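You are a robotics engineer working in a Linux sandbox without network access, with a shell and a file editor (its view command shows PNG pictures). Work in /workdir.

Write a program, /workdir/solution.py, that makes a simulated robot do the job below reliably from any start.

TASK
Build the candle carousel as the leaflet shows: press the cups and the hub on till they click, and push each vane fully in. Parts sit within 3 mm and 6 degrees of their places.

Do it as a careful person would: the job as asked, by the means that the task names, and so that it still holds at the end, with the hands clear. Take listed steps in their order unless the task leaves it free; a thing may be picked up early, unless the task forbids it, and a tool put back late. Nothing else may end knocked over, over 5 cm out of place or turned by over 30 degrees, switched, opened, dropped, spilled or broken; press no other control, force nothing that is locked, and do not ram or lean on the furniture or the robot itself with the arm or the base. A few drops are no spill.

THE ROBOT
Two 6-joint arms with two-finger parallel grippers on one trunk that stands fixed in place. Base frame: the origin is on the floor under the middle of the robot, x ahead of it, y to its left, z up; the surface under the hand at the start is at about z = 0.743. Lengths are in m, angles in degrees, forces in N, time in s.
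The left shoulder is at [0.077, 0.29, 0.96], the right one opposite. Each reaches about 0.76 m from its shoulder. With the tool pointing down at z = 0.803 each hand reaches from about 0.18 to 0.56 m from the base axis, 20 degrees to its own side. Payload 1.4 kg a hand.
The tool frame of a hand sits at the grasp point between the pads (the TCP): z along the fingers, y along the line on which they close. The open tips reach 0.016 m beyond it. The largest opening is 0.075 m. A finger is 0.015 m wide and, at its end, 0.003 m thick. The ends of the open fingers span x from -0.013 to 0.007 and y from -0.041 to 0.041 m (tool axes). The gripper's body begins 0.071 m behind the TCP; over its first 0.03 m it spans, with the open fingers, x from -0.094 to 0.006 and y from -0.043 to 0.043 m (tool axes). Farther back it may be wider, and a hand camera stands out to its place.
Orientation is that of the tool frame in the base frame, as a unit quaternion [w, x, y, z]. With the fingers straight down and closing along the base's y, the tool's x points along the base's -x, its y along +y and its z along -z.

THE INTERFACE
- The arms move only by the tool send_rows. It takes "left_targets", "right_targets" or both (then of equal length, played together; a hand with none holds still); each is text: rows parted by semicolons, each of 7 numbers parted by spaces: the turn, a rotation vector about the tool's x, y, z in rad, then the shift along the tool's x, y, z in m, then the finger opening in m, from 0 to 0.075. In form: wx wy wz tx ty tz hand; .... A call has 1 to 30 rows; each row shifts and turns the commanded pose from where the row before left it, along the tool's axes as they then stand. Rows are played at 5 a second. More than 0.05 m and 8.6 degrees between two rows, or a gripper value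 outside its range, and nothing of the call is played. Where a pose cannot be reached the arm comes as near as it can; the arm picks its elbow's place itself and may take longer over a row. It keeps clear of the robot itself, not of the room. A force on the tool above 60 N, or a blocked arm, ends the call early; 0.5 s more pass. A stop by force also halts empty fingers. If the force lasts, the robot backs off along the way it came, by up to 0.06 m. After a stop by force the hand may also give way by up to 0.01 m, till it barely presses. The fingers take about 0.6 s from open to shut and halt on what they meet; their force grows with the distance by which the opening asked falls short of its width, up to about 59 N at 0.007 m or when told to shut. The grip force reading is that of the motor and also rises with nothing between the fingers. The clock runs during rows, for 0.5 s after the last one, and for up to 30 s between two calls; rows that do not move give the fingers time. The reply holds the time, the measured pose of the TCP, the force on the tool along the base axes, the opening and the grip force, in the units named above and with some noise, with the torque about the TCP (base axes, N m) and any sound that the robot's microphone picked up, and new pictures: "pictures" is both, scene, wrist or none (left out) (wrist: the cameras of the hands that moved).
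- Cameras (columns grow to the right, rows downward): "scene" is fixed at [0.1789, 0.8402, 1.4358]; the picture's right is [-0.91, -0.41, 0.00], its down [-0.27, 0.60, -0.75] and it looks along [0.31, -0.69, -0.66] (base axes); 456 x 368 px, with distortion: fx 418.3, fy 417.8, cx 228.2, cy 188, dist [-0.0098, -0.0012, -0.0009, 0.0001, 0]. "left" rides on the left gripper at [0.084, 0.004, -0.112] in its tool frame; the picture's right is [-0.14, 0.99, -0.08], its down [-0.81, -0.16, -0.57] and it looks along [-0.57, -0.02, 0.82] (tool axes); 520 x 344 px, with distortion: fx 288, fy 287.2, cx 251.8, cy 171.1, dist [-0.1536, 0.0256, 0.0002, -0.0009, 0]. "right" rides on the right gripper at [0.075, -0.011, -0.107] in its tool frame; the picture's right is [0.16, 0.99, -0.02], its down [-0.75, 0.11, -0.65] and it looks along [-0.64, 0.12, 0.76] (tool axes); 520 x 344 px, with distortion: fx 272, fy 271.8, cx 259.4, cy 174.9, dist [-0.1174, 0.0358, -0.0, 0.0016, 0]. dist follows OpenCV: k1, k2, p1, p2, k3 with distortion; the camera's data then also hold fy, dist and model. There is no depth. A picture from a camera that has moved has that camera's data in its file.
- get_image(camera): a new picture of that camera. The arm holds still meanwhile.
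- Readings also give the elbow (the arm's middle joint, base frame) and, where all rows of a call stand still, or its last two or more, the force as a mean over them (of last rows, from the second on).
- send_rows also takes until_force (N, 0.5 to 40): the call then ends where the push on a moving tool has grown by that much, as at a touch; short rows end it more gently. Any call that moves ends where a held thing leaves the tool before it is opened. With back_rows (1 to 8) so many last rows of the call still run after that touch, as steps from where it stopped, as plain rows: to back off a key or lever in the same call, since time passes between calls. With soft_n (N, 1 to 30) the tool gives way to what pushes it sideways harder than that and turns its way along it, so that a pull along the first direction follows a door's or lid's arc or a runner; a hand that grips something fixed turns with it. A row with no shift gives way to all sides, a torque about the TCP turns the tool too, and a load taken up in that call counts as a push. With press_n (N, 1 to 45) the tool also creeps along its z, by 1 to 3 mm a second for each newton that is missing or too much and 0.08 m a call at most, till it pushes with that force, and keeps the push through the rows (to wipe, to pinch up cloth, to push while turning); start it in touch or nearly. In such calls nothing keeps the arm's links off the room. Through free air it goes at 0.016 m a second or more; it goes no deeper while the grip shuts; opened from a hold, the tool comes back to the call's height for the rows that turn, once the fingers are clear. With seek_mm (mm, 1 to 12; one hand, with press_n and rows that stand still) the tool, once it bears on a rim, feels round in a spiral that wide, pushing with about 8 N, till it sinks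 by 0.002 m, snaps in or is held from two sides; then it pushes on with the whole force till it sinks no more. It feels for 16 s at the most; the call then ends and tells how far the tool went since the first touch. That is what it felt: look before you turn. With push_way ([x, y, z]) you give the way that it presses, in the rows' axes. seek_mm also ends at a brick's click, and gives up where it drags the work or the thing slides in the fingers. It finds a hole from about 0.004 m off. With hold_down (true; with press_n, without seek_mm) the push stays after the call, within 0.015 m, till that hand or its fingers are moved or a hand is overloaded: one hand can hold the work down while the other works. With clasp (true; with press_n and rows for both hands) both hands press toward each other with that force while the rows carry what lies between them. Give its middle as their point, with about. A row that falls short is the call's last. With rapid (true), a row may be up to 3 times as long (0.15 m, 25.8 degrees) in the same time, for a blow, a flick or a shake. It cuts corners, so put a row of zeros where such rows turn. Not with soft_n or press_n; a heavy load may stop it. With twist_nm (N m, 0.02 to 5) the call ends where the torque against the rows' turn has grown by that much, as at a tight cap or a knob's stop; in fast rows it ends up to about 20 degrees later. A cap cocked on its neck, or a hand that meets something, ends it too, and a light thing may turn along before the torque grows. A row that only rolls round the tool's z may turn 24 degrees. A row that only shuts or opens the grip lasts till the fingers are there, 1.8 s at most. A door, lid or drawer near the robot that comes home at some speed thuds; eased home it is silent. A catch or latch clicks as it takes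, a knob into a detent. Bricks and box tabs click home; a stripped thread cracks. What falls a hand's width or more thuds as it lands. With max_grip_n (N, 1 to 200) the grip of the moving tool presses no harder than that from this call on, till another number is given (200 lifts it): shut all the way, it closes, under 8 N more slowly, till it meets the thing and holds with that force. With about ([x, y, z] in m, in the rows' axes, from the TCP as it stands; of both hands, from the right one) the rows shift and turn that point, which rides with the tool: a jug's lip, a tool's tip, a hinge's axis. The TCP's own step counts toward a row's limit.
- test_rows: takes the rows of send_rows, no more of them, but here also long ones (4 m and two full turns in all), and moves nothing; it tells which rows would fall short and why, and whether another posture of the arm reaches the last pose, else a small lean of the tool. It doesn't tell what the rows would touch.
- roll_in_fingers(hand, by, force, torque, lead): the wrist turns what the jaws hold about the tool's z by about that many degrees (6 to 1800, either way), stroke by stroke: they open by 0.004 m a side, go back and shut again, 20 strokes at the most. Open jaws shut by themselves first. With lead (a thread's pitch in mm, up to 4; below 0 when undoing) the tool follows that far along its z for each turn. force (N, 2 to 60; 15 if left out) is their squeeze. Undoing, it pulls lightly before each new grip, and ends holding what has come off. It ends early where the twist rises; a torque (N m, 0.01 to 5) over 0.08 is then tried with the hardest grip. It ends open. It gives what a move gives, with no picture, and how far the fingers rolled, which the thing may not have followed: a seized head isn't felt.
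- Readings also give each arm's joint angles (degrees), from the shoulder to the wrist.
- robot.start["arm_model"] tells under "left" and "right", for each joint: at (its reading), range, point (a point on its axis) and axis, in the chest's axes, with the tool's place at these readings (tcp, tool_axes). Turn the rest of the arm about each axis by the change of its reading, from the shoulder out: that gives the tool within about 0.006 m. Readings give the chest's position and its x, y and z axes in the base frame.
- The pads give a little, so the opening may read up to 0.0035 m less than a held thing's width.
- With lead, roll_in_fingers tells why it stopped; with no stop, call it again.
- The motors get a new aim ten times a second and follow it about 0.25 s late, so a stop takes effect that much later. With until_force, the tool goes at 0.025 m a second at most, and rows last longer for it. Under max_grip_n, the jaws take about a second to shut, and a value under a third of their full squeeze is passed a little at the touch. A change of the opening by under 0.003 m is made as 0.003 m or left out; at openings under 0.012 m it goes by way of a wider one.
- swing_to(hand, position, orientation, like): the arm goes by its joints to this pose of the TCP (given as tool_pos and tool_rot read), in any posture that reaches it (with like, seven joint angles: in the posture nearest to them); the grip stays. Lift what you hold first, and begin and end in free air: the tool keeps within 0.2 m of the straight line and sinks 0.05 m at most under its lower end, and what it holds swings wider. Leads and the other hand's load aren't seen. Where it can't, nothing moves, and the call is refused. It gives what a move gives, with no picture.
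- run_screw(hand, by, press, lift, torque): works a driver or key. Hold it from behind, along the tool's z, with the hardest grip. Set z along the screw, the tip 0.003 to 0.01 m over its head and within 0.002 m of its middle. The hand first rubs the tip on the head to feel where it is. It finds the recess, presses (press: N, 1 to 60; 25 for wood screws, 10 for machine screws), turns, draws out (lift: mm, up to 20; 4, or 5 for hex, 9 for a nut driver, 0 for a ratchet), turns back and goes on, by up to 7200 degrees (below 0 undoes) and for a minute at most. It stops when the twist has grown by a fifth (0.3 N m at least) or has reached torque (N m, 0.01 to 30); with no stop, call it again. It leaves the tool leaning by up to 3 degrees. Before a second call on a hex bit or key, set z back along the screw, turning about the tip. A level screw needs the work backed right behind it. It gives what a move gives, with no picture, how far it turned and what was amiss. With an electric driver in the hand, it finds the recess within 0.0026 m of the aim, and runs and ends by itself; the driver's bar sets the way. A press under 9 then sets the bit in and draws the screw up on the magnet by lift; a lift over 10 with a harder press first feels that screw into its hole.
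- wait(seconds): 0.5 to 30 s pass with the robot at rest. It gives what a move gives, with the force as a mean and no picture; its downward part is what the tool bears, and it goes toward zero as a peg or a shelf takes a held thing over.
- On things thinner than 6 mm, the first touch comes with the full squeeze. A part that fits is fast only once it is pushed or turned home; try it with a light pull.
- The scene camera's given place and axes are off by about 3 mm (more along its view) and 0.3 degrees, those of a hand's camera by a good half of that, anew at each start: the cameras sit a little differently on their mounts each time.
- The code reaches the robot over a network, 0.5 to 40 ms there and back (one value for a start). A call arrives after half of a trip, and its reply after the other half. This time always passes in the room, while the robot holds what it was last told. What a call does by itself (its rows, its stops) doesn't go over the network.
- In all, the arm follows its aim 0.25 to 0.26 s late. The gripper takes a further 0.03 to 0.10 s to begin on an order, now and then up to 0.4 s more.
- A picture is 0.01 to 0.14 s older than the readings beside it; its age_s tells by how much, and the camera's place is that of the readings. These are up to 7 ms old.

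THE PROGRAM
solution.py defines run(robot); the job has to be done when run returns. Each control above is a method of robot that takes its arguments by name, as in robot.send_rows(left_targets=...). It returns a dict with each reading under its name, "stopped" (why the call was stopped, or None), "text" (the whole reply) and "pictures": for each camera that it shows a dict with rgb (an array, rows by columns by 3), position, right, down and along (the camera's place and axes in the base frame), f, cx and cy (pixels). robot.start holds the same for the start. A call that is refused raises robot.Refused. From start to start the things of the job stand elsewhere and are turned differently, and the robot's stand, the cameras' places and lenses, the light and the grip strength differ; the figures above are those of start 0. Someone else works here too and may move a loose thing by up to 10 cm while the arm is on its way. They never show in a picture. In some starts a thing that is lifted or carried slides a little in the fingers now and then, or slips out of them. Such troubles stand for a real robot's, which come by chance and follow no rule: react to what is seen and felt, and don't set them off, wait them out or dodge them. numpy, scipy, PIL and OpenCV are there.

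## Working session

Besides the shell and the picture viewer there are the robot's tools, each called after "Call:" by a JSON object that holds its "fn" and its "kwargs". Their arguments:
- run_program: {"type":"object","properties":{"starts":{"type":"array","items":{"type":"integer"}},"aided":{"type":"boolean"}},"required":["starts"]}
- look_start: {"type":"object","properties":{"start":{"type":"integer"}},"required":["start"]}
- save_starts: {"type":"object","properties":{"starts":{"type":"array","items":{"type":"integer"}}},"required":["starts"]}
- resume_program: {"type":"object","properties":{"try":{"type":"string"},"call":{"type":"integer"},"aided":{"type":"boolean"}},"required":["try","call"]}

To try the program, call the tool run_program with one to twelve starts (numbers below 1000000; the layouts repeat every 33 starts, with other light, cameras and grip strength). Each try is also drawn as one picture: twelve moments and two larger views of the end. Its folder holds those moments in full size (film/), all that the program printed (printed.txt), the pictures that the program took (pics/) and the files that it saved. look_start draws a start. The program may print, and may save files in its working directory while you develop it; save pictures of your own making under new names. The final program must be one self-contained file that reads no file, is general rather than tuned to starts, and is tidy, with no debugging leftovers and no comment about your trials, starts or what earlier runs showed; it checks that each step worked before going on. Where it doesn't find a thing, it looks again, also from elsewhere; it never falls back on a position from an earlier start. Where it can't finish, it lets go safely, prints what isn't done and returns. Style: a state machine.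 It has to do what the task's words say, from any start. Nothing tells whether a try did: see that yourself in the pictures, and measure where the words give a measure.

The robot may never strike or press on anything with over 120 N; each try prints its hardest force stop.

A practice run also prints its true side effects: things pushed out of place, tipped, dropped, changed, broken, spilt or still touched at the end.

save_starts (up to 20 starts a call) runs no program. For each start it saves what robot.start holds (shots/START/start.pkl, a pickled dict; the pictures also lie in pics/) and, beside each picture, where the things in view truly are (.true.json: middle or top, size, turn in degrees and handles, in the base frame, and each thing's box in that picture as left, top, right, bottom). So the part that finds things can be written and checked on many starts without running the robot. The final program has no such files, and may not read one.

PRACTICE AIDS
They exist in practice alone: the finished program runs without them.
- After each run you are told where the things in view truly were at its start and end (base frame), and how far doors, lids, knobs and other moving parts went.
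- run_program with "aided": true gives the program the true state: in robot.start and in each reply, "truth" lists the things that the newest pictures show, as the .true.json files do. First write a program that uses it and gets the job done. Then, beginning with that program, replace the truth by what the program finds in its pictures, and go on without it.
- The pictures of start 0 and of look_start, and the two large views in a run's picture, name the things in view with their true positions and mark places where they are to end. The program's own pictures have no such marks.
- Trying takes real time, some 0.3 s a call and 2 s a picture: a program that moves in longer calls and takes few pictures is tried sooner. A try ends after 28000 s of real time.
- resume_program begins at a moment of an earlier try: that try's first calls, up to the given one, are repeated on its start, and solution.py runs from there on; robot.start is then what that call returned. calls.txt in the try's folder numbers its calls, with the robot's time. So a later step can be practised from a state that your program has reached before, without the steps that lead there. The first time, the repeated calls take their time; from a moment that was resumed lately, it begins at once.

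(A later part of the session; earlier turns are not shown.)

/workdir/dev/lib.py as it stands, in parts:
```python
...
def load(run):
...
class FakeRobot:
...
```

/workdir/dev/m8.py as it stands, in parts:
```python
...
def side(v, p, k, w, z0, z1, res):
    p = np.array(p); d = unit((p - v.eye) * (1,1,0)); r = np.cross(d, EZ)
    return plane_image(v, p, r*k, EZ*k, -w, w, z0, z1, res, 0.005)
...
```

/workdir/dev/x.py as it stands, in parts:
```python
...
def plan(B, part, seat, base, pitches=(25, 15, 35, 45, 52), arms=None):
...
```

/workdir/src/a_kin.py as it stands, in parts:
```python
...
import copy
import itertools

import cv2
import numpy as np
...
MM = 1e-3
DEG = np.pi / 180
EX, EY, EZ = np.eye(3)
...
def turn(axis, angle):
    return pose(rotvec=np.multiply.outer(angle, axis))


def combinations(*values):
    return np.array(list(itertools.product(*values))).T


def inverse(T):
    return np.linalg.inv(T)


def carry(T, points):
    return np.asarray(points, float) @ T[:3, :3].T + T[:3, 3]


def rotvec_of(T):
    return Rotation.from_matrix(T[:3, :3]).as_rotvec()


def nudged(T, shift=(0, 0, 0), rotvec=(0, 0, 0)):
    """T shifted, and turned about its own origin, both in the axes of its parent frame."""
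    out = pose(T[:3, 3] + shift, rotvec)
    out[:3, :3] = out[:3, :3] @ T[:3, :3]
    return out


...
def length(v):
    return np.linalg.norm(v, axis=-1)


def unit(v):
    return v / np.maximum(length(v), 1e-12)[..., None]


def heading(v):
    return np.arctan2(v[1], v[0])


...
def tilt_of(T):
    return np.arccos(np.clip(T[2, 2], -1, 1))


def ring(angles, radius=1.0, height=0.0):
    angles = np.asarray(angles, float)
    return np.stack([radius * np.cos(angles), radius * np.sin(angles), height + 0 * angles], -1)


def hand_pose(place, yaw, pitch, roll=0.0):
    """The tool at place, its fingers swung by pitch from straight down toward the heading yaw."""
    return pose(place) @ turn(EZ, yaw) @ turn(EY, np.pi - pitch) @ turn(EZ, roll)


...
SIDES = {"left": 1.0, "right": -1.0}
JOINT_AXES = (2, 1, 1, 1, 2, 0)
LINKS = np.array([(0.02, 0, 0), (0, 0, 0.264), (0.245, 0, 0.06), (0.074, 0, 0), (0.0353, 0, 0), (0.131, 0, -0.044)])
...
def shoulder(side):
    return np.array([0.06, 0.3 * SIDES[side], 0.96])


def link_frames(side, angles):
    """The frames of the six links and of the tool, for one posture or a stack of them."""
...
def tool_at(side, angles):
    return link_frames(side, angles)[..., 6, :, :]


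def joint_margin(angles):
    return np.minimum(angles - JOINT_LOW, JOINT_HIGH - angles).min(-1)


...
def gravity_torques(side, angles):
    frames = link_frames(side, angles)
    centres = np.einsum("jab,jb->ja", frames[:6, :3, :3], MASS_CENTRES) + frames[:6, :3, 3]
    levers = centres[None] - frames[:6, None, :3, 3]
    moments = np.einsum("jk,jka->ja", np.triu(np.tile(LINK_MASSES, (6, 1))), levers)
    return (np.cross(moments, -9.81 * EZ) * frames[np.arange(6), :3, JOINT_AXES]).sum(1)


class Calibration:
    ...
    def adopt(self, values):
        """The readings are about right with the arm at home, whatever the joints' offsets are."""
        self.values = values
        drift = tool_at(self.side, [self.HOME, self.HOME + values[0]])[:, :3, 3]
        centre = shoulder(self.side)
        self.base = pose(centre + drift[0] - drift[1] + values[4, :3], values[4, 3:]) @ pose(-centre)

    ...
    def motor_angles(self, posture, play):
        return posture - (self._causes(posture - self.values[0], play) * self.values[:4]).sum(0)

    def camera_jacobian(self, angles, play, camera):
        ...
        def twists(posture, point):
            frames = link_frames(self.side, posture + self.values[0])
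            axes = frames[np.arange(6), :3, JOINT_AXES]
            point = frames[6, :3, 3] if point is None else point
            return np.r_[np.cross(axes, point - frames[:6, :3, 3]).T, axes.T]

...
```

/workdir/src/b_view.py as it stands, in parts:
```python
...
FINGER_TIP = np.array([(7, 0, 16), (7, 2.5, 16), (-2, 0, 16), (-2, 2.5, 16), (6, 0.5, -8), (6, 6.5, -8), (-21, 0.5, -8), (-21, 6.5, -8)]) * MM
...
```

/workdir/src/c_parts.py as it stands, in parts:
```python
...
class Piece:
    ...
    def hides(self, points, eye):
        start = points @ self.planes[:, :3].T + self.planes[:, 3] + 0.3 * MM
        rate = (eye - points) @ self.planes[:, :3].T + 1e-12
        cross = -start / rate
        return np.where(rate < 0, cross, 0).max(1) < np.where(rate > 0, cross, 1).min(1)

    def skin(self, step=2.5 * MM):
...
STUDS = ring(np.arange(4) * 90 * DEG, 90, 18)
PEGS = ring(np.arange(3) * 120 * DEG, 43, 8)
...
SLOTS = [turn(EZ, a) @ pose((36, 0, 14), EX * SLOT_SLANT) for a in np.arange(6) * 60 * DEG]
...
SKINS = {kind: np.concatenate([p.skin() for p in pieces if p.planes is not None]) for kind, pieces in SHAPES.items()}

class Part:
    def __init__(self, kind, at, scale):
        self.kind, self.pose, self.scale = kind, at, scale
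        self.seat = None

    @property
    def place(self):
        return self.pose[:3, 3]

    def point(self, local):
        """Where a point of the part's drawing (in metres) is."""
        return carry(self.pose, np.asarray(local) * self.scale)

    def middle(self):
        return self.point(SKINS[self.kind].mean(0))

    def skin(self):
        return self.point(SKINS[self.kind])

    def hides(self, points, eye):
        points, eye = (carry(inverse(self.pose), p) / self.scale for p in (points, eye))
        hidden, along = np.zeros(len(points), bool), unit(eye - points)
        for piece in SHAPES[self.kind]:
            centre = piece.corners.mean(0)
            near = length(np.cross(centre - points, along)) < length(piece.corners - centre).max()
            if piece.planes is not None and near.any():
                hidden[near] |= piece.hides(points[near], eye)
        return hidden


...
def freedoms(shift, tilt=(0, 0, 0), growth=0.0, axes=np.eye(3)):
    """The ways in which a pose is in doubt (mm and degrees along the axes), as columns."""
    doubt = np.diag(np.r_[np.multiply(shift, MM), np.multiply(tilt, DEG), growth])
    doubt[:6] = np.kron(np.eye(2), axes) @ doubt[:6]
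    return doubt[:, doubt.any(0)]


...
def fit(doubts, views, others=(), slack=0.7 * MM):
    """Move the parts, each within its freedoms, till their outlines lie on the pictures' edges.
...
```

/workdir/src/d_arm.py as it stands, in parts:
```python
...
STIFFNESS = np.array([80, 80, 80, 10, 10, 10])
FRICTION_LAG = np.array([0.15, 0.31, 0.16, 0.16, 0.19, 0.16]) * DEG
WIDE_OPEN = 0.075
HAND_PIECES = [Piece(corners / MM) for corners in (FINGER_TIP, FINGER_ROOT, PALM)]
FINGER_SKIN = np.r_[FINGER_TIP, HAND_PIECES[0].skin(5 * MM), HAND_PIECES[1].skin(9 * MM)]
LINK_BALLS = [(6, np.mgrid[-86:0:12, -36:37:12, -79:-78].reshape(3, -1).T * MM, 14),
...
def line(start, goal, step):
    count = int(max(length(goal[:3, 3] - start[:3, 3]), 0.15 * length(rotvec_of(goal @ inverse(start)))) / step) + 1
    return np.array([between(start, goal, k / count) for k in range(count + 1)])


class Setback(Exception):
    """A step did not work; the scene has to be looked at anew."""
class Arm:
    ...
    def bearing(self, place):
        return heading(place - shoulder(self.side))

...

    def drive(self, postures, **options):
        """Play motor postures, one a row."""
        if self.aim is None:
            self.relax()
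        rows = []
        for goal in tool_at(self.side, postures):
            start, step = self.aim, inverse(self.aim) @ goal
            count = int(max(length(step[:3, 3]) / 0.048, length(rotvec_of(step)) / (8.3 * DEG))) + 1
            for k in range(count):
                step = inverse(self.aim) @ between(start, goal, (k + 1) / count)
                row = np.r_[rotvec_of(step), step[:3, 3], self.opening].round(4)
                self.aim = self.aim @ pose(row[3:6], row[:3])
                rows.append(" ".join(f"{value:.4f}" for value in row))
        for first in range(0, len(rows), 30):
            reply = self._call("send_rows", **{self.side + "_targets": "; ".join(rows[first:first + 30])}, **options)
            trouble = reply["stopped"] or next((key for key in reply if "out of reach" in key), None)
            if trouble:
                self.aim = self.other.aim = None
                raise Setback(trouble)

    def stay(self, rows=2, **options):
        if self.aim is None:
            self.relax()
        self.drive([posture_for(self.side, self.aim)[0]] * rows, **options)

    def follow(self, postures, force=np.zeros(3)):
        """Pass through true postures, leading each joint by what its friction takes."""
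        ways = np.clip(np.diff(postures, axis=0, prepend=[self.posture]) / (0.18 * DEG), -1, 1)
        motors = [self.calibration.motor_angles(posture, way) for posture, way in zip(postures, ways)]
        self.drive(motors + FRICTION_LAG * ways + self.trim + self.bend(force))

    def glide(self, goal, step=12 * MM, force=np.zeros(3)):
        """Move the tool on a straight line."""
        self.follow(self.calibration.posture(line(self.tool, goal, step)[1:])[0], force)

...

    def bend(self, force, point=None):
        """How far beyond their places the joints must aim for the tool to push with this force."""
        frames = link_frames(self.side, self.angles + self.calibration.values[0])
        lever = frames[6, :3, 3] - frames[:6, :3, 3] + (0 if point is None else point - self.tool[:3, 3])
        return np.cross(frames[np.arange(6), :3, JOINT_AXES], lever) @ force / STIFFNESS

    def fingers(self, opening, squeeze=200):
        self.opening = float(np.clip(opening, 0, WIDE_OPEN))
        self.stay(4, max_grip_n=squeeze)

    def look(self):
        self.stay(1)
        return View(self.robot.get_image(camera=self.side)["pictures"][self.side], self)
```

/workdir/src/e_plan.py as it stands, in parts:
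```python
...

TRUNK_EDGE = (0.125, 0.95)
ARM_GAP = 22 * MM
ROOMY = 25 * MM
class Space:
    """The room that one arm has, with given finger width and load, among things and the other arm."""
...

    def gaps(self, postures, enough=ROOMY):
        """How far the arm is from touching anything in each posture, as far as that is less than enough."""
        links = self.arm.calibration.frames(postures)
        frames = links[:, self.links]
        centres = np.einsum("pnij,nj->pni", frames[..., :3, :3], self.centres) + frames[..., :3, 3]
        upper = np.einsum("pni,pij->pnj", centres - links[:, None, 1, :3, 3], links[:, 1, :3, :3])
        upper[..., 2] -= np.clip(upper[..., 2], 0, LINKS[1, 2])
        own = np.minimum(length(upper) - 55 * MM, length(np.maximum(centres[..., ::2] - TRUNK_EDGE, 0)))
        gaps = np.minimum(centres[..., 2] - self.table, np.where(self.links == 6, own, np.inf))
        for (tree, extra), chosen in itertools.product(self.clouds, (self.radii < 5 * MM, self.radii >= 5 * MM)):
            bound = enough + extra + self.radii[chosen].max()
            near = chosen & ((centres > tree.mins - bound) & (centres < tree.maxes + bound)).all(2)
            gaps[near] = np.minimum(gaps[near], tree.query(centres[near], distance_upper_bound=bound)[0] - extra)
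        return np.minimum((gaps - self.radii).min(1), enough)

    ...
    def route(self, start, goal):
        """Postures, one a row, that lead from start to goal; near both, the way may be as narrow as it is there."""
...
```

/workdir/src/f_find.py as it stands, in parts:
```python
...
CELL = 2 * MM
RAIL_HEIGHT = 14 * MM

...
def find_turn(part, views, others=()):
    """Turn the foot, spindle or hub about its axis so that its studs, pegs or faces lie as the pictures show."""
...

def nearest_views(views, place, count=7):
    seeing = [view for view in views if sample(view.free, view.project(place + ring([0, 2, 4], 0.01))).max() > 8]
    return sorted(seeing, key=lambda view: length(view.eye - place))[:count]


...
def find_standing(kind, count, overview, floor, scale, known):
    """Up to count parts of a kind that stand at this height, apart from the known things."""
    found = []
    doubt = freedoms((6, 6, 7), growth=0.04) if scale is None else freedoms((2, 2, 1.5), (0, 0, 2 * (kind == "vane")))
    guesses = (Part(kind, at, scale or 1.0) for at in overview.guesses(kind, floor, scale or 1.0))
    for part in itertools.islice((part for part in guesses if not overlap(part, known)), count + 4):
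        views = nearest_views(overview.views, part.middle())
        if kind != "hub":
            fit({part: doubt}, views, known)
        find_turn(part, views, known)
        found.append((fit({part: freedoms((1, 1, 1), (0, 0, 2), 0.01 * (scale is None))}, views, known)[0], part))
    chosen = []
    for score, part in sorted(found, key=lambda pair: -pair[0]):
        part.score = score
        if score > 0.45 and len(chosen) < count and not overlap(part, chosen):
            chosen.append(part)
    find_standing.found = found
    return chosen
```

View /workdir/tmp/a.png

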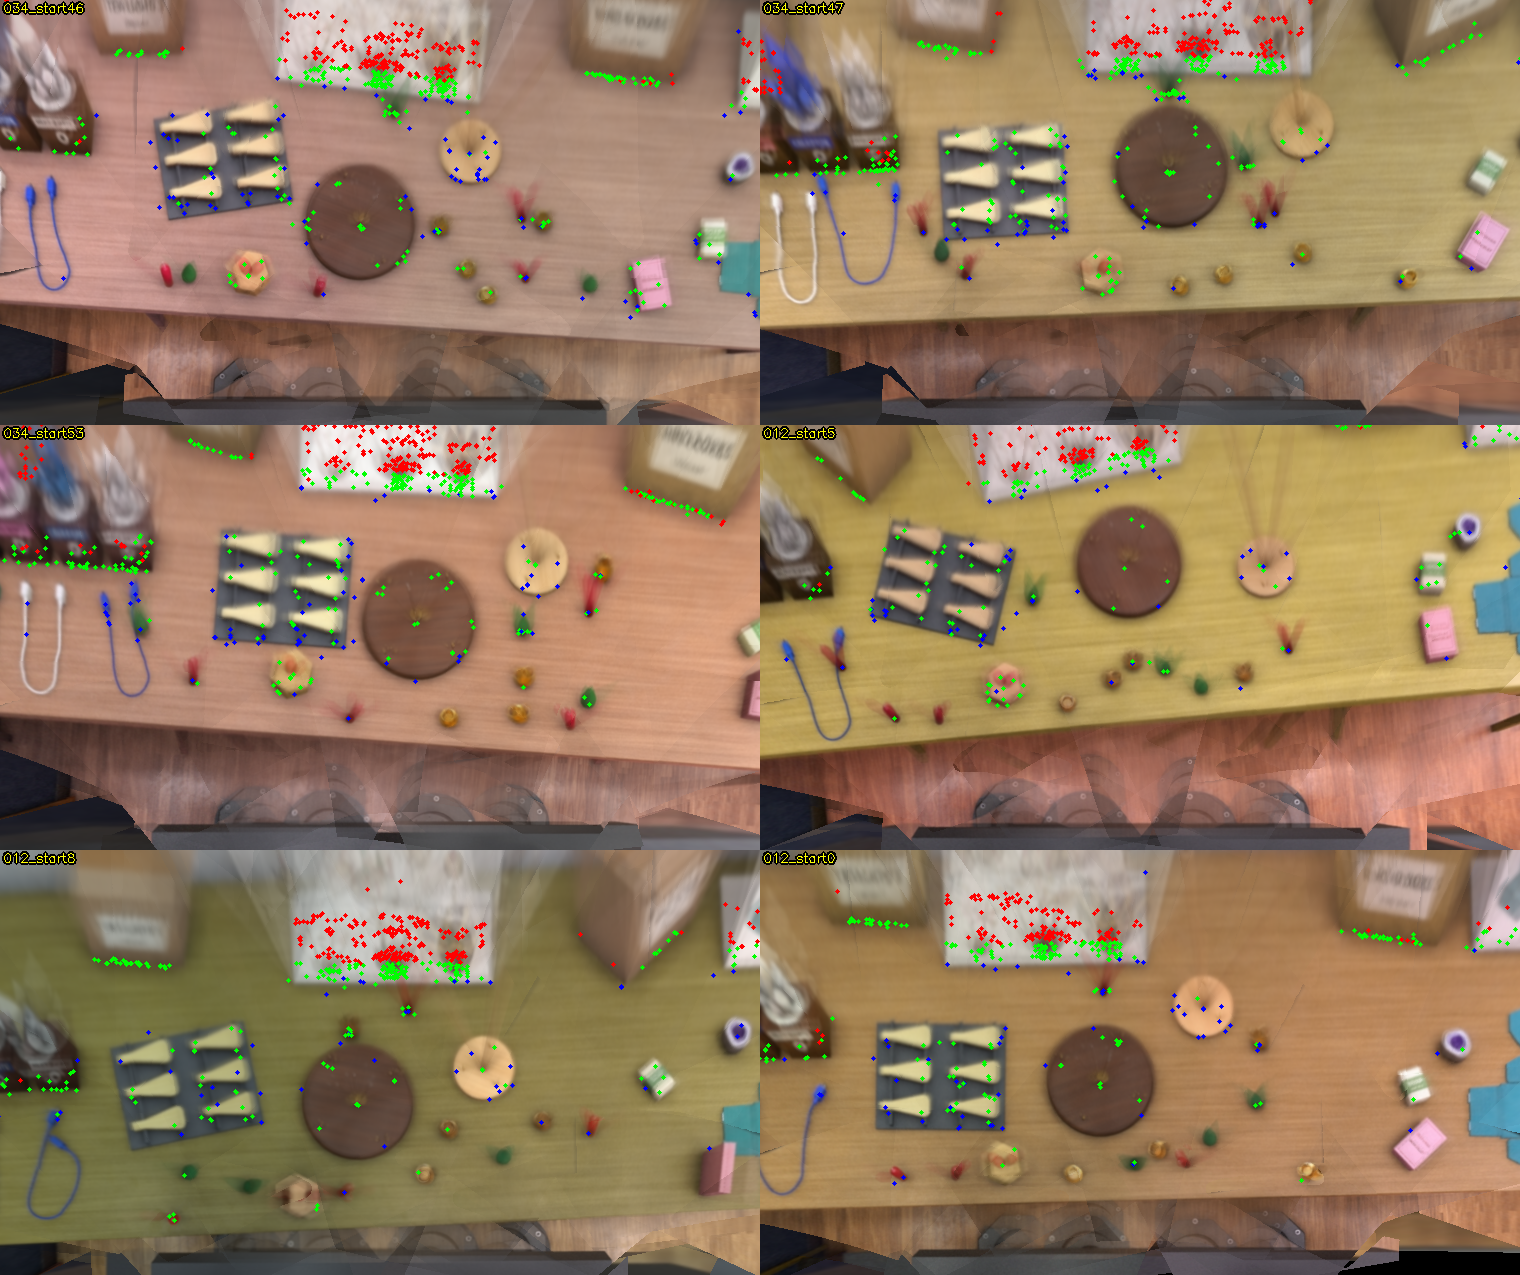

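```bash
cd /workdir && cp -r src tmp/src_old && python3 - <<'E'
def sub(f,a,b):
    s=open(f).read(); assert s.count(a)==1,(f,a,s.count(a)); open(f,'w').write(s.replace(a,b))
sub('src/a_kin.py','import itertools\n','import itertools\nfrom collections import namedtuple\n')
sub('src/a_kin.py','''def joint_margin(angles):''','''def joint_axes(frames):
    return np.einsum("...jab,jb->...ja", frames[..., :6, :3, :3], np.eye(3)[list(JOINT_AXES)])


def joint_margin(angles):''')
sub('src/a_kin.py','(np.cross(moments, -9.81 * EZ) * frames[np.arange(6), :3, JOINT_AXES])','(np.cross(moments, -9.81 * EZ) * joint_axes(frames))')
sub('src/a_kin.py','axes = frames[np.arange(6), :3, JOINT_AXES]','axes = joint_axes(frames)')
sub('src/c_parts.py','''

class Part:
    def __init__(self, kind, at, scale):
        self.kind, self.pose, self.scale = kind, at, scale
        self.seat = None

''','''
Fitting = namedtuple("Fitting", "count base places outward depth clicks")
FITTINGS = {
    "cup": Fitting(4, "foot", pose(STUDS), EZ, 7, True),
    "candle": Fitting(4, "cup", [pose(14 * EZ)], EZ, 14, False),
    "spindle": Fitting(1, "foot", [pose(24 * EZ)], EZ, 50, False),
    "fir": Fitting(3, "spindle", pose(PEGS), EZ, 8, False),
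    "hub": Fitting(1, "spindle", [pose(190 * EZ)], EZ, 14, True),
    "vane": Fitting(6, "hub", SLOTS @ pose(-20.4 * EX), EX, 20.4, False),
}


class Seat:
    """The place for a part on another one, or (with no base) on the table."""

    def __init__(self, kind, base, local):
        self.kind, self.base, self.local, self.part = kind, base, local, None

    @property
    def pose(self):
        return self.base.pose @ nudged(self.local, self.local[:3, 3] * (self.base.scale * MM - 1)) if self.base else self.local

    @property
    def outward(self):
        return self.pose[:3, :3] @ FITTINGS[self.kind].outward if self.base else EZ

    @property
    def depth(self):
        return FITTINGS[self.kind].depth * self.base.scale * MM if self.base else 0.0

    @property
    def mouth(self):
        return self.pose[:3, 3] + self.outward * self.depth


class Part:
    def __init__(self, kind, at, scale):
        self.kind, self._pose, self.scale = kind, at, scale
        self.seat = None
        self.seats = [Seat(name, self, local) for name, fitting in FITTINGS.items() if fitting.base == kind for local in fitting.places]

    @property
    def pose(self):
        return self._pose

    @pose.setter
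    def pose(self, at):
        for rider in self.riders():
            rider.pose = at @ inverse(self._pose) @ rider.pose
        self._pose = at

    def riders(self):
        return [seat.part for seat in self.seats if seat.part]

    def family(self):
        return [self] + [member for rider in self.riders() for member in rider.family()]

''')
sub('src/d_arm.py','''    def follow(self, postures, force=np.zeros(3)):''','''    def follow(self, postures):''')
sub('src/d_arm.py',''' + self.trim + self.bend(force))''',''' + self.trim)''')
sub('src/d_arm.py','''step=12 * MM, force=np.zeros(3)):''','''step=12 * MM):''')
sub('src/d_arm.py','''[1:])[0], force)''','''[1:])[0])''')
s=open('src/d_arm.py').read(); a=s.index('    def bend('); b=s.index('    def fingers(')
s=s[:a]+'''    def bend(self, posture):
        """How far beyond their places the joints must aim for the fingertips to push down with one newton."""
        frames = link_frames(self.side, posture)
        levers = (frames[..., 6:, :, :] @ pose(PINCH))[..., :3, 3] - frames[..., :6, :3, 3]
        return -np.cross(joint_axes(frames), levers)[..., 2] / STIFFNESS

    def lasting_push(self, posture):
        """The force with which the arm can go on pushing down without counting as blocked."""
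        ahead = inverse(tool_at(self.side, posture)) @ tool_at(self.side, posture + 35 * self.bend(posture))
        angle = Rotation.from_matrix(ahead[..., :3, :3]).magnitude()
        return 35 / np.maximum(length(ahead[..., :3, 3]) / 0.195, angle / (37 * DEG))

    def push(self, at, forces, rocking=0.0):
        """Push down with one force a row, while a torque of the given size circles to work the part in."""
        posture = self.calibration.posture(at)[0]
        torques = ring(0.8 * np.arange(len(forces)), rocking) @ joint_axes(link_frames(self.side, posture)).T
        self.drive(self.calibration.motor_angles(posture, self.play) + np.outer(forces, self.bend(posture)) + torques / STIFFNESS)

    def ease(self):
        """Take the load off the tool without moving it."""
        for _ in range(2):
            self.drive([self.angles] * 2)

'''+s[b:]
s=s.replace('WIDE_OPEN = 0.075\n','WIDE_OPEN = 0.075\nPINCH = np.array([3, 0, 14]) * MM\n')
s=s.replace('''    def fingers(self, opening, squeeze=200):''','''    def fingers(self, opening):''').replace('self.stay(4, max_grip_n=squeeze)','self.stay(4)')
s=s.replace('def drive(self, postures, **options)','def drive(self, postures)').replace('}, **options)','})').replace('def stay(self, rows=2, **options)','def stay(self, rows=2)').replace('* rows, **options)','* rows)')
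open('src/d_arm.py','w').write(s)
sub('src/e_plan.py','TRUNK_EDGE = (0.125, 0.95)\n','BODY_SECTIONS = [((-1, -1), (0.125, 0.95)), ((-1, 0.74), (0.175, 0.86))]\n')
s=open('src/e_plan.py').read(); a=s.index('    def gaps('); b=s.index('        for (tree, extra), chosen')
s=s[:a]+'''    def _spread(self, postures):
        """Where the balls are, and how far their centres are from the robot's trunk and the arm's own upper half."""
        links = self.arm.calibration.frames(postures)
        frames = links[:, self.links]
        centres = np.einsum("pnij,nj->pni", frames[..., :3, :3], self.centres) + frames[..., :3, 3]
        upper = (centres - links[:, None, 1, :3, 3]) @ links[:, 1, :3, :3]
        upper[..., 2] -= np.clip(upper[..., 2], 0, LINKS[1, 2])
        own = [length(upper) - 55 * MM] + [length(centres[..., ::2] - centres[..., ::2].clip(*box)) for box in BODY_SECTIONS]
        return centres, np.where(self.links == 6, np.min(own, 0), np.inf)

    def allows(self, aims):
        """Whether the motors may be aimed at these postures."""
        return joint_margin(aims).min() > 0 and (self._spread(aims)[1] > self.radii).all()

    def gaps(self, postures, enough=ROOMY):
        """How far the arm is from touching anything in each posture, as far as that is less than enough."""
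        centres, own = self._spread(postures)
        gaps = np.minimum(centres[..., 2] - self.table, own)
'''+s[b:]
open('src/e_plan.py','w').write(s)
sub('src/f_find.py','''        part.score = score
        if score > 0.45 and''','''        if score > 0.42 and''')
sub('src/f_find.py','''    find_standing.found = found
''','')
sub('src/f_find.py','''def nearest_views(''','''def likeness(kind, at, scale, views, others=()):
    """How well the pictures show a part of this kind in about this pose, from 0 to 1."""
    return fit({Part(kind, at, scale): freedoms((1, 1, 1), (1, 1, 1))}, views, others)[0]


def follow_turn(part, views, others):
    """Find the turn of a part that carries others; their places tell its like sides apart."""
    others = [other for other in others if other not in part.family()]
    find_turn(part, views, others)
    seats = [seat for seat in part.seats if len(FITTINGS[seat.kind].places) > 1]
    taken = np.array([seat.part is not None for seat in seats])
    if 0 < taken.sum() < len(seats):
        shown = np.array([likeness(seat.kind, seat.pose, part.scale, views, [part, *others]) for seat in seats])
        merits = [np.roll(taken, k) @ np.maximum(shown, 0.3) + 0.15 * (k == 0) for k in range(len(seats))]
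        part.pose = part.pose @ turn(EZ, np.argmax(merits) * 2 * np.pi / len(seats))


def nearest_views(''')
E
cat > src/g_bench.py <<'E'


# ---------------------------------------------------------------------------
# The bench: what is known of the scene, and moving and looking in it.
# ---------------------------------------------------------------------------

REST = np.array([20, -12, 10, 65, 0, 0]) * DEG
TOUR = np.array([(-30, -25, 35, 40, -10, 30), (-35, 5, 5, 70, -5, -10), (-45, 25, -5, 65, 10, 20), (-50, 30, -20, 76, 35, -70),
                 (-35, 5, 20, 65, 20, -70), (-30, -15, 20, 70, 25, -70), (0, -20, 30, 70, -35, -75), (0, 5, 0, 70, -10, 10),
                 (-5, 0, 20, 75, 30, 35), (10, -20, 15, 75, 0, 55), (25, -20, 30, 65, -20, 75), (50, 10, 0, 70, -35, 50),
                 (40, 0, 5, 76, -25, -15), (30, -10, 45, 20, 10, -45)]) * DEG
GAZE = unit(np.array([-0.33, 0, 0.94]))
USUAL_TABLE = 0.743


def mirrored(arm, posture):
    return posture * np.where(np.array(JOINT_AXES) == 1, 1, SIDES[arm.side])


def grid(low, high, step):
    return combinations(*(np.arange(a, b + step / 2, step) for a, b in zip(low, high))).T


class Bench:
    def __init__(self, robot):
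        self.arms = []
        self.arms += [Arm(robot, side, self.arms) for side in SIDES]
        self.parts, self.clutter = [], np.zeros((1, 3))
        self.table, self.scale = USUAL_TABLE + 0.09, None
        self.borders, self.rails = None, None
        self.random = np.random.default_rng(0)

    def all(self, kind):
        return [part for part in self.parts if part.kind == kind]

    def loose(self, *kinds):
        return [part for part in self.parts if part.kind in kinds and not part.seat]

    def free_seats(self, kind):
        return [seat for part in self.all("foot")[0].family() for seat in part.seats if seat.kind == kind and not seat.part]

    def undone(self):
        """How many parts of each kind are still to be fitted, in the leaflet's order."""
        counts = {kind: fitting.count - len(self.all(kind)) + len(self.loose(kind)) for kind, fitting in FITTINGS.items()}
        return {kind: count for kind, count in counts.items() if count}

    def points(self, without=()):
        held = [arm.held for arm in self.arms]
        return np.concatenate([self.clutter] + [part.skin() for part in self.parts if part not in held and part not in without])

    def inside(self, places):
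        """How far the places lie within the patch of table over which the kit was spread."""
        return -(places[..., :2] @ self.borders[:, :2].T + self.borders[:, 2]).max(-1)

    def space(self, arm, without=(), alone=False):
        return Space(arm, self.table - 3 * MM, self.points(without), mirrored(arm.other, REST) if alone else arm.other.posture)

    def go(self, arm, posture):
        arm.trim = np.zeros(6)
        arm.follow(self.space(arm).route(arm.posture, posture))

    def move(self, arm, goal):
        if not arm.reaches(goal, 0):
            raise Setback("a pose is out of reach")
        self.go(arm, arm.calibration.posture(goal)[0])

    def rest(self, arm):
        if abs(arm.posture - mirrored(arm, REST)).max() > 3 * DEG:
            self.go(arm, mirrored(arm, REST))

    def viewpoint(self, arm, points, apart_from, distance, slope):
        """The best pose of the hand for seeing the points from another side than the given views do."""
        target = points.mean(0)
        yaws, pitches, extras = combinations(np.arange(-90, 91, 15) * DEG, np.arange(0, 61, 10) * DEG, (0, 0.04, 0.09, 0.16, 0.25, 0.36))
        poses = hand_pose(target, arm.bearing(target) + yaws, pitches) @ pose(-arm.lens - np.outer(distance + extras, GAZE))
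        sights = poses[:, :3, :3] @ GAZE
        costs = 4 * extras + 0.6 * abs(np.arcsin(-sights[:, 2]) - slope) + 0.05 * abs(yaws) + 99 * ~arm.reaches(poses, 4 * DEG)
        costs += np.max([(sights @ unit(target - view.eye)) ** 2 for view in apart_from] or [0], 0)
        space, best, least = self.space(arm), None, 99
        for cost, T in zip(np.sort(costs), poses[np.argsort(costs)]):
            if cost < least and space.gap(T) > 20 * MM:
                eye = carry(T, arm.lens)
                cost += 2 * np.any([thing.hides(points, eye) for thing in self.parts + [arm.other]], 0).mean()
                if cost < least:
                    best, least = T, cost
        return best

    def look_at(self, arm, points, apart_from=(), distance=0.25, slope=50 * DEG):
        """A list with a view of the points, or an empty one if the arm can get none."""
        at = self.viewpoint(arm, np.atleast_2d(points), apart_from, distance, slope)
        if at is None:
            return []
        self.move(arm, at)
        return [arm.look()]

    def tour(self, wander):
        """Views of the whole table from many postures of both arms."""
        views = []
        for arm in self.arms:
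            self.rest(arm.other)
            arm.opening = WIDE_OPEN
            for posture in TOUR[::int(SIDES[arm.side])]:
                self.go(arm, mirrored(arm, posture) + wander * self.random.uniform(-1, 1, 6) * (1, 0, 0, 0.5, 1, 2))
                views.append(arm.look())
        return views

    def take_stock(self, overview):
        """Add the parts that the overview shows and that are not known yet."""
        if not self.all("foot"):
            self.parts += find_standing("foot", 1, overview, self.table if self.scale else USUAL_TABLE, self.scale, self.parts)
        if self.all("foot") and not self.scale:
            self.table, self.scale = self.all("foot")[0].place[2], self.all("foot")[0].scale
        for kind in ("spindle", "candle", "fir", "hub", "vane", "cup"):
            wanted = FITTINGS[kind].count - len(self.all(kind))
            if self.scale and wanted:
                floor = self.table + RAIL_HEIGHT * self.scale * (kind == "vane")
                self.parts += find_standing(kind, wanted, overview, floor, self.scale, self.parts)

    def map_surroundings(self, marks):
        """Note the patch of table in use, the vanes' ribbed rest, and the marks seen on other things."""
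        kit = np.concatenate([part.skin()[::3] for part in self.parts])
        self.borders = ConvexHull(kit[:, :2]).equations
        marks = marks[(marks[:, 2] > self.table) & (cKDTree(kit[:, :2]).query(marks[:, :2])[0] > 20 * MM)]
        marks = marks[(cKDTree(marks).query(marks, 3)[0][:, 2] < 40 * MM) & (self.inside(marks) < 0) & (marks[:, 0] > 0.2)]
        clouds = [self.clutter, marks]
        vanes = self.all("vane")
        if vanes:
            frame = pose(self.table * EZ, EZ * heading(np.mean([vane.pose[:3, 0] for vane in vanes], 0)))
            tabs = carry(inverse(frame), [vane.place for vane in vanes])[:, :2]
            low, high = tabs.min(0) - (0.01, 0.04), tabs.max(0) + (0.1 * self.scale + 0.015, 0.04)
            ribs = itertools.product(np.add.outer(tabs[:, 0], RAILS * self.scale).ravel(), np.arange(low[1], high[1], 3 * MM))
            clouds += [carry(frame, grid([*low, MM], [*high, MM], 10 * MM)), carry(frame, [(x, y, RAIL_HEIGHT) for x, y in ribs])]
            self.rails = frame, tabs[:, 1].min(), tabs[:, 1].max()
        self.clutter = np.concatenate(clouds)

    def confirm(self, part, views, doubt):
        """Refine the part's pose. Tells whether the newest view shows it there."""
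        others = [thing for thing in self.parts + self.arms if thing is not part]
        tilt = 2 * (tilt_of(part.pose) > 10 * DEG)
        yaw = max(tilt, 0.7 * doubt * (part.kind not in ("cup", "candle", "fir")))
        fit({part: freedoms((doubt, doubt, 1.5), (tilt, tilt, yaw))}, views, others)
        return likeness(part.kind, part.pose, part.scale, views[-1:], others) > 0.33
E
sed -i 's/^RAIL_HEIGHT = 14 \* MM/RAIL_HEIGHT = 14 * MM\nRAILS = np.array([23, 83]) * MM/' src/f_find.py
cat > src/h_jobs.py <<'E'


# ---------------------------------------------------------------------------
# Choosing the next job. Costs are rough measures of risk; 1 is about one more grip.
# ---------------------------------------------------------------------------

Grip = namedtuple("Grip", "tool width cost")
Job = namedtuple("Job", "manner arm part grip goal")

# For each round part: the fingertips' height and reach past the axis, the width there (all in mm), and a cost.
GRIP_PLACES = {
    "foot": [(32, 6, 5.4, 0)],
    "cup": [(17, 2, 23, 0)],
    "candle": [(26, 7, 18, 0), (48, 3, 18, 0.6)],
    "spindle": [(130, 8, 18, 0)],
    "fir": [(9, 3, 29, 0), (26.5, 3, 24.2, 1.5), (39.5, 3, 17, 2.0)],
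    "hub": [(31.5, 3, 22, 0)],
}
PITCHES = np.array([-55, -40, -25, 5, 13, 21, 29, 37, 45, 52, 58, 63, 68]) * DEG
SPINS = turn(EZ, np.arange(24) * 15 * DEG)
BACK = pose(-45 * MM * EZ)
FINGER_ROOM = 18 * MM
HOVER = 32 * MM
FIRM_PUSH = 46
NEVER = 99.0
REGRIP = 2.5


def grips_of(kind, scale):
    """The ways to hold a part, as poses of the tool in the part's frame."""
    if kind == "vane":
        return [Grip(hand_pose((53 * scale * MM, 0, -below * MM), np.pi, lean * DEG) @ pose(-FINGER_TIP[0]), 30 * scale * MM,
                     abs(lean - 20) / 40 + (below < 5)) for below, lean in ((6, 10), (6, 20), (6, 30), (2, 8))]
    return [Grip(hand_pose(EZ * (height * scale + past * np.cos(pitch) + 4 * abs(np.sin(pitch))) * MM, 0, pitch)
                 @ pose((-3 * MM, 0, (past - 16) * MM)), width * scale * MM, cost + abs(pitch - 30 * DEG) / (100 * DEG))
            for height, past, width, cost in GRIP_PLACES[kind] for pitch in PITCHES]


def hooks_of(scale, side):
    """The ways to set the fingertips behind one long edge of a vane: both side by side, or shut and sideways."""
    hooks = []
    for pitch, roll in itertools.product(np.arange(20, 61, 5) * DEG, (0, -90 * DEG, 90 * DEG)):
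        edge = pose(np.array((57, 15.7 * side, 0)) * scale * MM, EZ * side * 102.3 * DEG)
        tip = hand_pose(np.array((7 * np.tan(pitch) + (9 if roll else 5), 0, -5)) * MM, 0, pitch) @ pose(-FINGER_TIP[0])
        hooks.append(Grip(edge @ tip @ (pose(4.5 * MM * EX, EZ * roll) @ pose(-MM * EX) if roll else np.eye(4)),
                          (0 if roll else 24 * MM) - FINGER_ROOM, pitch + abs(roll)))
    return hooks


def easiest(space, tools, costs, way_out, pressing=False):
    """Of tool poses to work in, come to and leave again: the cost and the number of the best."""
    arm = space.arm
    postures, margins = zip(*(arm.calibration.posture(poses) for poses in (tools, tools @ BACK, pose(way_out) @ tools)))
    postures, margin = np.array(postures), np.min(margins, 0)
    costs = costs + (postures[0, :, 4:] ** 2) @ (0.5, 0.1) + np.clip(1 - margin / (10 * DEG), 0, 1) + NEVER * (margin < 1.5 * DEG)
    if pressing:
        costs = costs + (np.maximum(FIRM_PUSH - arm.lasting_push(postures[0]), 0) / 12) ** 2
    least, best = NEVER, 0
    for number in np.argsort(costs):
        if costs[number] >= least:
            break
        gap = space.gaps(postures[:, number], 10 * MM).min()
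        cost = costs[number] + (10 * MM - gap) / (4 * MM) + NEVER * (gap < 2 * MM)
        if pressing and cost < least:
            posture = postures[0, number]
            cost += 3 * (not space.allows(posture - arm.calibration.values[0] + np.outer((10, 22, 34, FIRM_PUSH), arm.bend(posture))))
        if cost < least:
            least, best = cost, number
    return least, best


def spins_of(kind):
    return SPINS[:1] if kind == "vane" else SPINS


def seating(space, seat, grips):
    """The best of the grips for bringing a part onto a seat: cost, grip, and the part's turn on the seat."""
    grips, spins = [grip for grip in grips if grip.cost < NEVER] or grips, spins_of(seat.kind)
    tools = np.concatenate([seat.pose @ spins @ grip.tool for grip in grips])
    cost, number = easiest(space.load(max(grip.width for grip in grips) + FINGER_ROOM), tools,
                           np.repeat([grip.cost for grip in grips], len(spins)), seat.outward * (seat.depth + HOVER),
                           bool(seat.base) and FITTINGS[seat.kind].clicks)
    return cost, grips[number // len(spins)], spins[number % len(spins)]


def cheapest(options):
    cost, choice = min(options, key=lambda option: option[0], default=(NEVER, None))
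    return choice if cost < NEVER else None


class Planner:
    def __init__(self, bench):
        self.bench, self.site, self.whim = bench, None, 0.0

    def varied(self, grips):
        """After setbacks the costs are shaken, so that the same thing is not tried again and again."""
        return [grip._replace(cost=grip.cost + self.whim * self.bench.random.random()) for grip in grips]

    def pickings(self, arm, part, at=None, without=()):
        """Each grip, turned round the part as suits the arm best, with the cost of taking the part that way."""
        space, spins, found = self.bench.space(arm, [part, *without], True), spins_of(part.kind), []
        for grip in self.varied(grips_of(part.kind, part.scale)):
            tools = (part.pose if at is None else at) @ spins @ grip.tool
            cost, number = easiest(space.load(grip.width + FINGER_ROOM), tools, grip.cost, 20 * MM * EZ)
            found.append(Grip(spins[number] @ grip.tool, grip.width, cost))
        return found

    def choose_site(self):
        """Where the foot should stand: near both arms, clear of the vanes, with few parts in its way there."""
        bench, foot = self.bench, self.bench.all("foot")[0]
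        small = bench.loose("cup", "candle", "spindle", "fir", "hub")
        sites = np.r_[[foot.place[:2]], grid((0.36, -0.25), (0.7, 0.2), 0.01)]
        paths = np.linspace(foot.place[:2], sites, 12)
        fixed = cKDTree(bench.points([*foot.family(), *small])[:, :2]).query(paths)[0]
        costs = NEVER * ((bench.inside(sites) < 0.07) | (fixed.min(0) < min(0.125 * bench.scale, fixed[0, 0] - MM)))
        costs += 0.7 * (length(sites - sites[0]) > 0) + length(sites - sites[0])
        costs += sum(self.obstructs(part, paths) for part in small)
        reaches = np.array([length(sites - shoulder(side)[:2]) for side in SIDES])
        costs += (np.maximum(reaches.min(0) - 0.45, 0) / 0.03) ** 2 + ((np.maximum(reaches - 0.5, 0) / 0.05) ** 2).sum(0)
        for vane in bench.loose("vane"):
            costs += (np.maximum(0.25 - length(sites - vane.middle()[:2]), 0) / 0.02) ** 2
        return sites[costs.argmin()]

    def obstructs(self, part, paths):
        """For each path of the foot, whether it comes closer to the part than is safe."""
        gaps = cKDTree(part.skin()[::4, :2]).query(paths)[0] - 0.112 * self.bench.scale
        return gaps.min(0) < np.minimum(10 * MM, gaps[0] - MM)

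    def spots(self, part, near):
        """Free places on the table for a part, with costs; those at a handy distance from the given arms are cheap."""
        bench = self.bench
        places = grid((0.26, -0.5), (0.66, 0.5), 0.01)
        radius = length(SKINS[part.kind][:, :2]).max() * part.scale
        room = cKDTree(bench.points([part])[::3, :2]).query(places)[0] - radius
        lane = np.linspace(bench.all("foot")[0].place[:2], self.site, 12)
        room = np.minimum(room, cKDTree(lane).query(places)[0] - 0.125 * bench.scale - radius)
        costs = np.maximum(0.06 - room, 0) / 0.03 + NEVER * ((room < 0.015) | (bench.inside(places) < radius))
        costs += sum((abs(length(places - shoulder(arm.side)[:2]) - 0.42) / 0.12) ** 2 for arm in near)
        found = []
        while costs.min() < NEVER and len(found) < 8:
            place = places[costs.argmin()]
            found.append((costs.min(), Seat(part.kind, None, pose([*place, bench.table]))))
            costs = costs + NEVER * (length(places - place) < 0.05)
        return found

    def shift(self, part, taker=None):
        """Jobs, with costs, that stand the part on a free spot, which the taker reaches if there is one."""
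        for arm in self.bench.arms:
            grips = self.pickings(arm, part)
            if min(grip.cost for grip in grips) < NEVER:
                space = self.bench.space(arm, [part], True)
                for extra, spot in self.spots(part, {arm, taker or arm}):
                    cost, grip, _ = seating(space, spot, grips)
                    if cost < NEVER:
                        again = min(grip.cost for grip in self.pickings(taker or arm, part, spot.pose))
                        yield cost + extra + (again if again < REGRIP - 1 else NEVER), Job("carry", arm, part, grip, spot)

    def unblock(self, part):
        """Jobs that take away a neighbour which keeps the hands from the part."""
        for other in self.bench.loose("cup", "candle", "spindle", "fir", "hub"):
            if other is not part and length(other.place - part.place) < 0.25:
                if min(grip.cost for arm in self.bench.arms for grip in self.pickings(arm, part, without=[other])) < NEVER:
                    yield from self.shift(other)

    def slide(self, part, goal, manner="slide", grips=None):
        """Jobs that move the part to the goal without lifting it."""
        path, spins = line(part.pose, goal, 0.03), spins_of(part.kind)
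        for arm in self.bench.arms:
            start, way = (self.bench.space(arm, without, True) for without in ([part], part.family()))
            for grip in self.varied(grips or grips_of(part.kind, part.scale)):
                tools = path[:, None] @ spins @ grip.tool
                postures, margins = (np.array(column) for column in zip(*map(arm.calibration.posture, tools)))
                costs = grip.cost + postures[-1, :, 4:] ** 2 @ (0.5, 0.1) + NEVER * (margins.min(0) < 3 * DEG)
                costs += NEVER * ~arm.reaches(tools[-1] @ BACK)
                for number in np.flatnonzero(costs < NEVER):
                    costs[number] += NEVER * (way.load(grip.width + FINGER_ROOM).gaps(postures[1:, number], 6 * MM).min() < 4 * MM)
                cost, number = easiest(start.load(grip.width + FINGER_ROOM), tools[0], costs, 0 * EZ)
                yield cost, Job(manner, arm, part, grip._replace(tool=spins[number] @ grip.tool), goal)

    def spin(self, part, angle):
        """Jobs that turn the part by the angle, or by as much of it as one grip can."""
        angle /= np.ceil(abs(angle) / (91 * DEG))
        for share in (1, 0.5):
            for cost, job in self.slide(part, part.pose @ turn(EZ, share * angle)):
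                yield cost / share + 1 / share, job

    def rake(self, vane, arm):
        """Jobs that draw a vane along the rails to where the arm can take it."""
        frame, first, last = self.bench.rails
        toward = np.sign((shoulder(arm.side) - vane.place) @ frame[:3, 1])
        now = carry(inverse(frame), vane.place)[1]
        others = cKDTree(np.concatenate([part.skin()[::3] for part in self.bench.parts if part is not vane]))
        hooks = hooks_of(vane.scale, -toward * np.sign(vane.pose[:3, 1] @ frame[:3, 1]))
        for stroke in np.arange(0.02, toward * ((last if toward > 0 else first) - now) + 0.005, 0.01):
            goal = nudged(vane.pose, toward * stroke * frame[:3, 1])
            if others.query(vane.skin()[::5] + goal[:3, 3] - vane.place)[0].min() < 10 * MM:
                break
            again = min(REGRIP + 0.5, *(grip.cost for grip in self.pickings(arm, vane, goal)))
            for cost, job in self.slide(vane, goal, "rake", [hook for hook in hooks if hook.width > 0 or stroke < 0.055]):
                yield cost + 2 * again - 2 * stroke, job

    def fetch(self, kind, arm):
        """Jobs that bring a part of this kind to where the arm can take it well."""
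        parts = self.bench.loose(kind)
        jobs = [option for part in parts for option in (self.rake(part, arm) if kind == "vane" else self.shift(part, arm))]
        return jobs if cheapest(jobs) else [option for part in parts for option in self.unblock(part)]

    def options(self, kind):
        """Costs of the ways to fit one more part of this kind, each with a function that gives its first job."""
        bench, seats, found = self.bench, self.bench.free_seats(kind), []
        handy = [grip._replace(cost=grip.cost + REGRIP) for grip in grips_of(kind, bench.scale)]
        within_reach = {}
        for arm in bench.arms:
            space, within_reach[arm] = bench.space(arm, (), True), handy
            for part in bench.loose(kind):
                grips = self.pickings(arm, part)
                within_reach[arm] = [min(pair, key=lambda grip: grip.cost) for pair in zip(grips, within_reach[arm])]
                for seat in seats:
                    cost, grip, _ = seating(space, seat, grips)
                    found.append((cost, lambda job=Job("carry", arm, part, grip, seat): job))
            found.append((min(seating(space, seat, handy)[0] for seat in seats), lambda arm=arm: cheapest(self.fetch(kind, arm))))
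        if FITTINGS[kind].count > 1 and min(cost for cost, _ in found) > 1.3:
            table = bench.all("foot")[0] if kind == "candle" else seats[0].base
            start = table.pose
            for angle, arm in itertools.product(np.r_[-180:0:15, 15:180:15] * DEG, bench.arms):
                effort = 1 + abs(angle) / (120 * DEG)
                table.pose = start @ turn(EZ, angle)
                space = bench.space(arm, (), True)
                cost = min(seating(space, seat, within_reach[arm])[0] for seat in seats)
                found.append((effort + cost, lambda angle=angle: cheapest(self.spin(table, angle))))
            table.pose = start
        return found

    def next_job(self, kind):
        bench, foot = self.bench, self.bench.all("foot")[0]
        if self.site is None:
            self.site = self.choose_site()
        if not foot.riders() and length(self.site - foot.place[:2]) > 15 * MM:
            lane = np.linspace(foot.place[:2], self.site, 12)
            blocking = [part for part in bench.loose("cup", "candle", "spindle", "fir", "hub") if self.obstructs(part, lane)]
            moves = [option for part in blocking for option in self.shift(part)]
            job = cheapest(moves if blocking else self.slide(foot, nudged(foot.pose, [*(self.site - foot.place[:2]), 0])))
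            if job:
                return job
        self.site = foot.place[:2]
        ranked = sorted(self.options(kind), key=lambda option: option[0])
        return next(filter(None, (plan() for cost, plan in ranked if cost < NEVER)), None)
E
cat > dev/pl.py <<'E'
from lib import *
def bench_of(s):
    S = pickle.load(open(f'/workdir/tmp/scene{s}.pkl', 'rb')); B = Bench(FakeRobot(s%33))
    for A in B.arms: A.calibration.adopt(S['cals'][A.side])
    B.parts = [Part(*p) for p in S['parts']]; B.table = B.parts[0].place[2]; B.scale = B.parts[0].scale; B.map_surroundings(S['marks'])
    return B
def pitch(T): return np.arccos(-T[2,2])/DEG
if __name__=='__main__':
  for s in map(int,sys.argv[1:]):
    B=bench_of(s); P=Planner(B); t=time.time(); out=[]
    for n in range(70):
        if not B.undone(): break
        j=P.next_job(next(iter(B.undone())))
        if j is None: out.append('STUCK %s'%[p.place[:2] for p in B.loose(next(iter(B.undone())))]); break
        tag=j.arm.side[0].upper()+j.part.kind[:3]+'%d'%round(pitch(j.grip.tool))
        if j.manner=='carry':
            c,_,sp=seating(B.space(j.arm,[j.part],True),j.goal,[j.grip]); j.part.pose=j.goal.pose@sp
            if j.goal.base: j.part.seat=j.goal; j.goal.part=j.part
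            out.append(('' if j.goal.base else '>')+tag+(':%.1f'%c if c>1 else ''))
        else:
            D=j.goal@inverse(j.part.pose); out.append('[%s %s%d]'%(tag,'r' if j.grip.width<0 else '',round(length(j.goal[:3,3]-j.part.place)*1000+rotvec_of(D)[2]/DEG))); j.part.pose=j.goal
    print(s,P.site,'n',n,'%ds'%(time.time()-t),' '.join(out),flush=True)
E
cd dev; export OMP_NUM_THREADS=1 OPENBLAS_NUM_THREADS=1; timeout 550 python3 -m cProfile -s cumtime pl.py 0 2>&1 | head -32 | cut -c1-900
```

```text
0 [0.44 0.07] n 27 148s [Lfoo29 44] Lcup21 Lcup21 Rcup21 [Rfoo29 -45] Rcup13 Lcan29 Lcan29 Lcan29 Lcan45 Rspi45 Rfir45 Lfir45 [Rspi29 15] Lfir5:1.4 Lhub29 Lvan20 [Lhub29 30] Lvan20 [Lhub29 60] Lvan20:1.0 [Lhub29 60] Lvan20:1.2 [Lhub29 60] Lvan20:1.5 [Lhub29 45] Lvan30:1.7
         17555229 function calls (17525391 primitive calls) in 150.271 seconds

   Ordered by: cumulative time

   ncalls  tottime  percall  cumtime  percall filename:lineno(function)
    892/1    0.029    0.000  150.277  150.277 {built-in method builtins.exec}
        1    0.003    0.003  150.277  150.277 pl.py:1(<module>)
       27    0.002    0.000  148.253    5.491 h_jobs.py:234(next_job)
       26    0.027    0.001  141.630    5.447 h_jobs.py:208(options)
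    24525   99.940    0.004  134.684    0.005 e_plan.py:47(gaps)
     3647    0.480    0.000  133.379    0.037 h_jobs.py:50(easiest)
     1565    0.099    0.000  116.850    0.075 h_jobs.py:76(seating)
    47372    0.010    0.000  100.943    0.002 {built-in method builtins.min}
     1426    0.003    0.000   77.461    0.054 h_jobs.py:229(<genexpr>)
      132    0.044    0.000   18.305    0.139 h_jobs.py:99(pickings)
    24687    2.974    0.000   18.234    0.001 e_plan.py:33(_spread)
      184    0.000    0.000   16.938    0.092 h_jobs.py:221(<genexpr>)
  1601257   16.516    0.000   16.516    0.000 {method 'reduce' of 'numpy.ufunc' objects}
   692433    0.210    0.000   10.882    0.000 _methods.py:66(_all)
   343512    0.178    0.000   10.491    0.000 {method 'all' of 'numpy.ndarray' objects}
      723    0.007    0.000    9.236    0.013 g_bench.py:55(space)
      723    6.108    0.008    8.691    0.012 e_plan.py:15(__init__)
        8    0.000    0.000    6.535    0.817 h_jobs.py:86(cheapest)
      405    0.052    0.000    6.531    0.016 h_jobs.py:165(slide)
    25711    0.033    0.000    6.212    0.000 einsumfunc.py:1057(einsum)
    25711    6.179    0.000    6.179    0.000 {built-in method numpy._core._multiarray_umath.c_einsum}
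3030/2805    0.003    0.000    5.957    0.002 {built-in method builtins.next}
       52    0.000    0.000    5.951    0.114 h_jobs.py:247(<genexpr>)
        7    0.000    0.000    5.951    0.850 h_jobs.py:230(<lambda>)
      371    0.002    0.000    5.950    0.016 h_jobs.py:180(spin)
   100245    0.171    0.000    3.524    0.000 a_kin.py:60(length)
```

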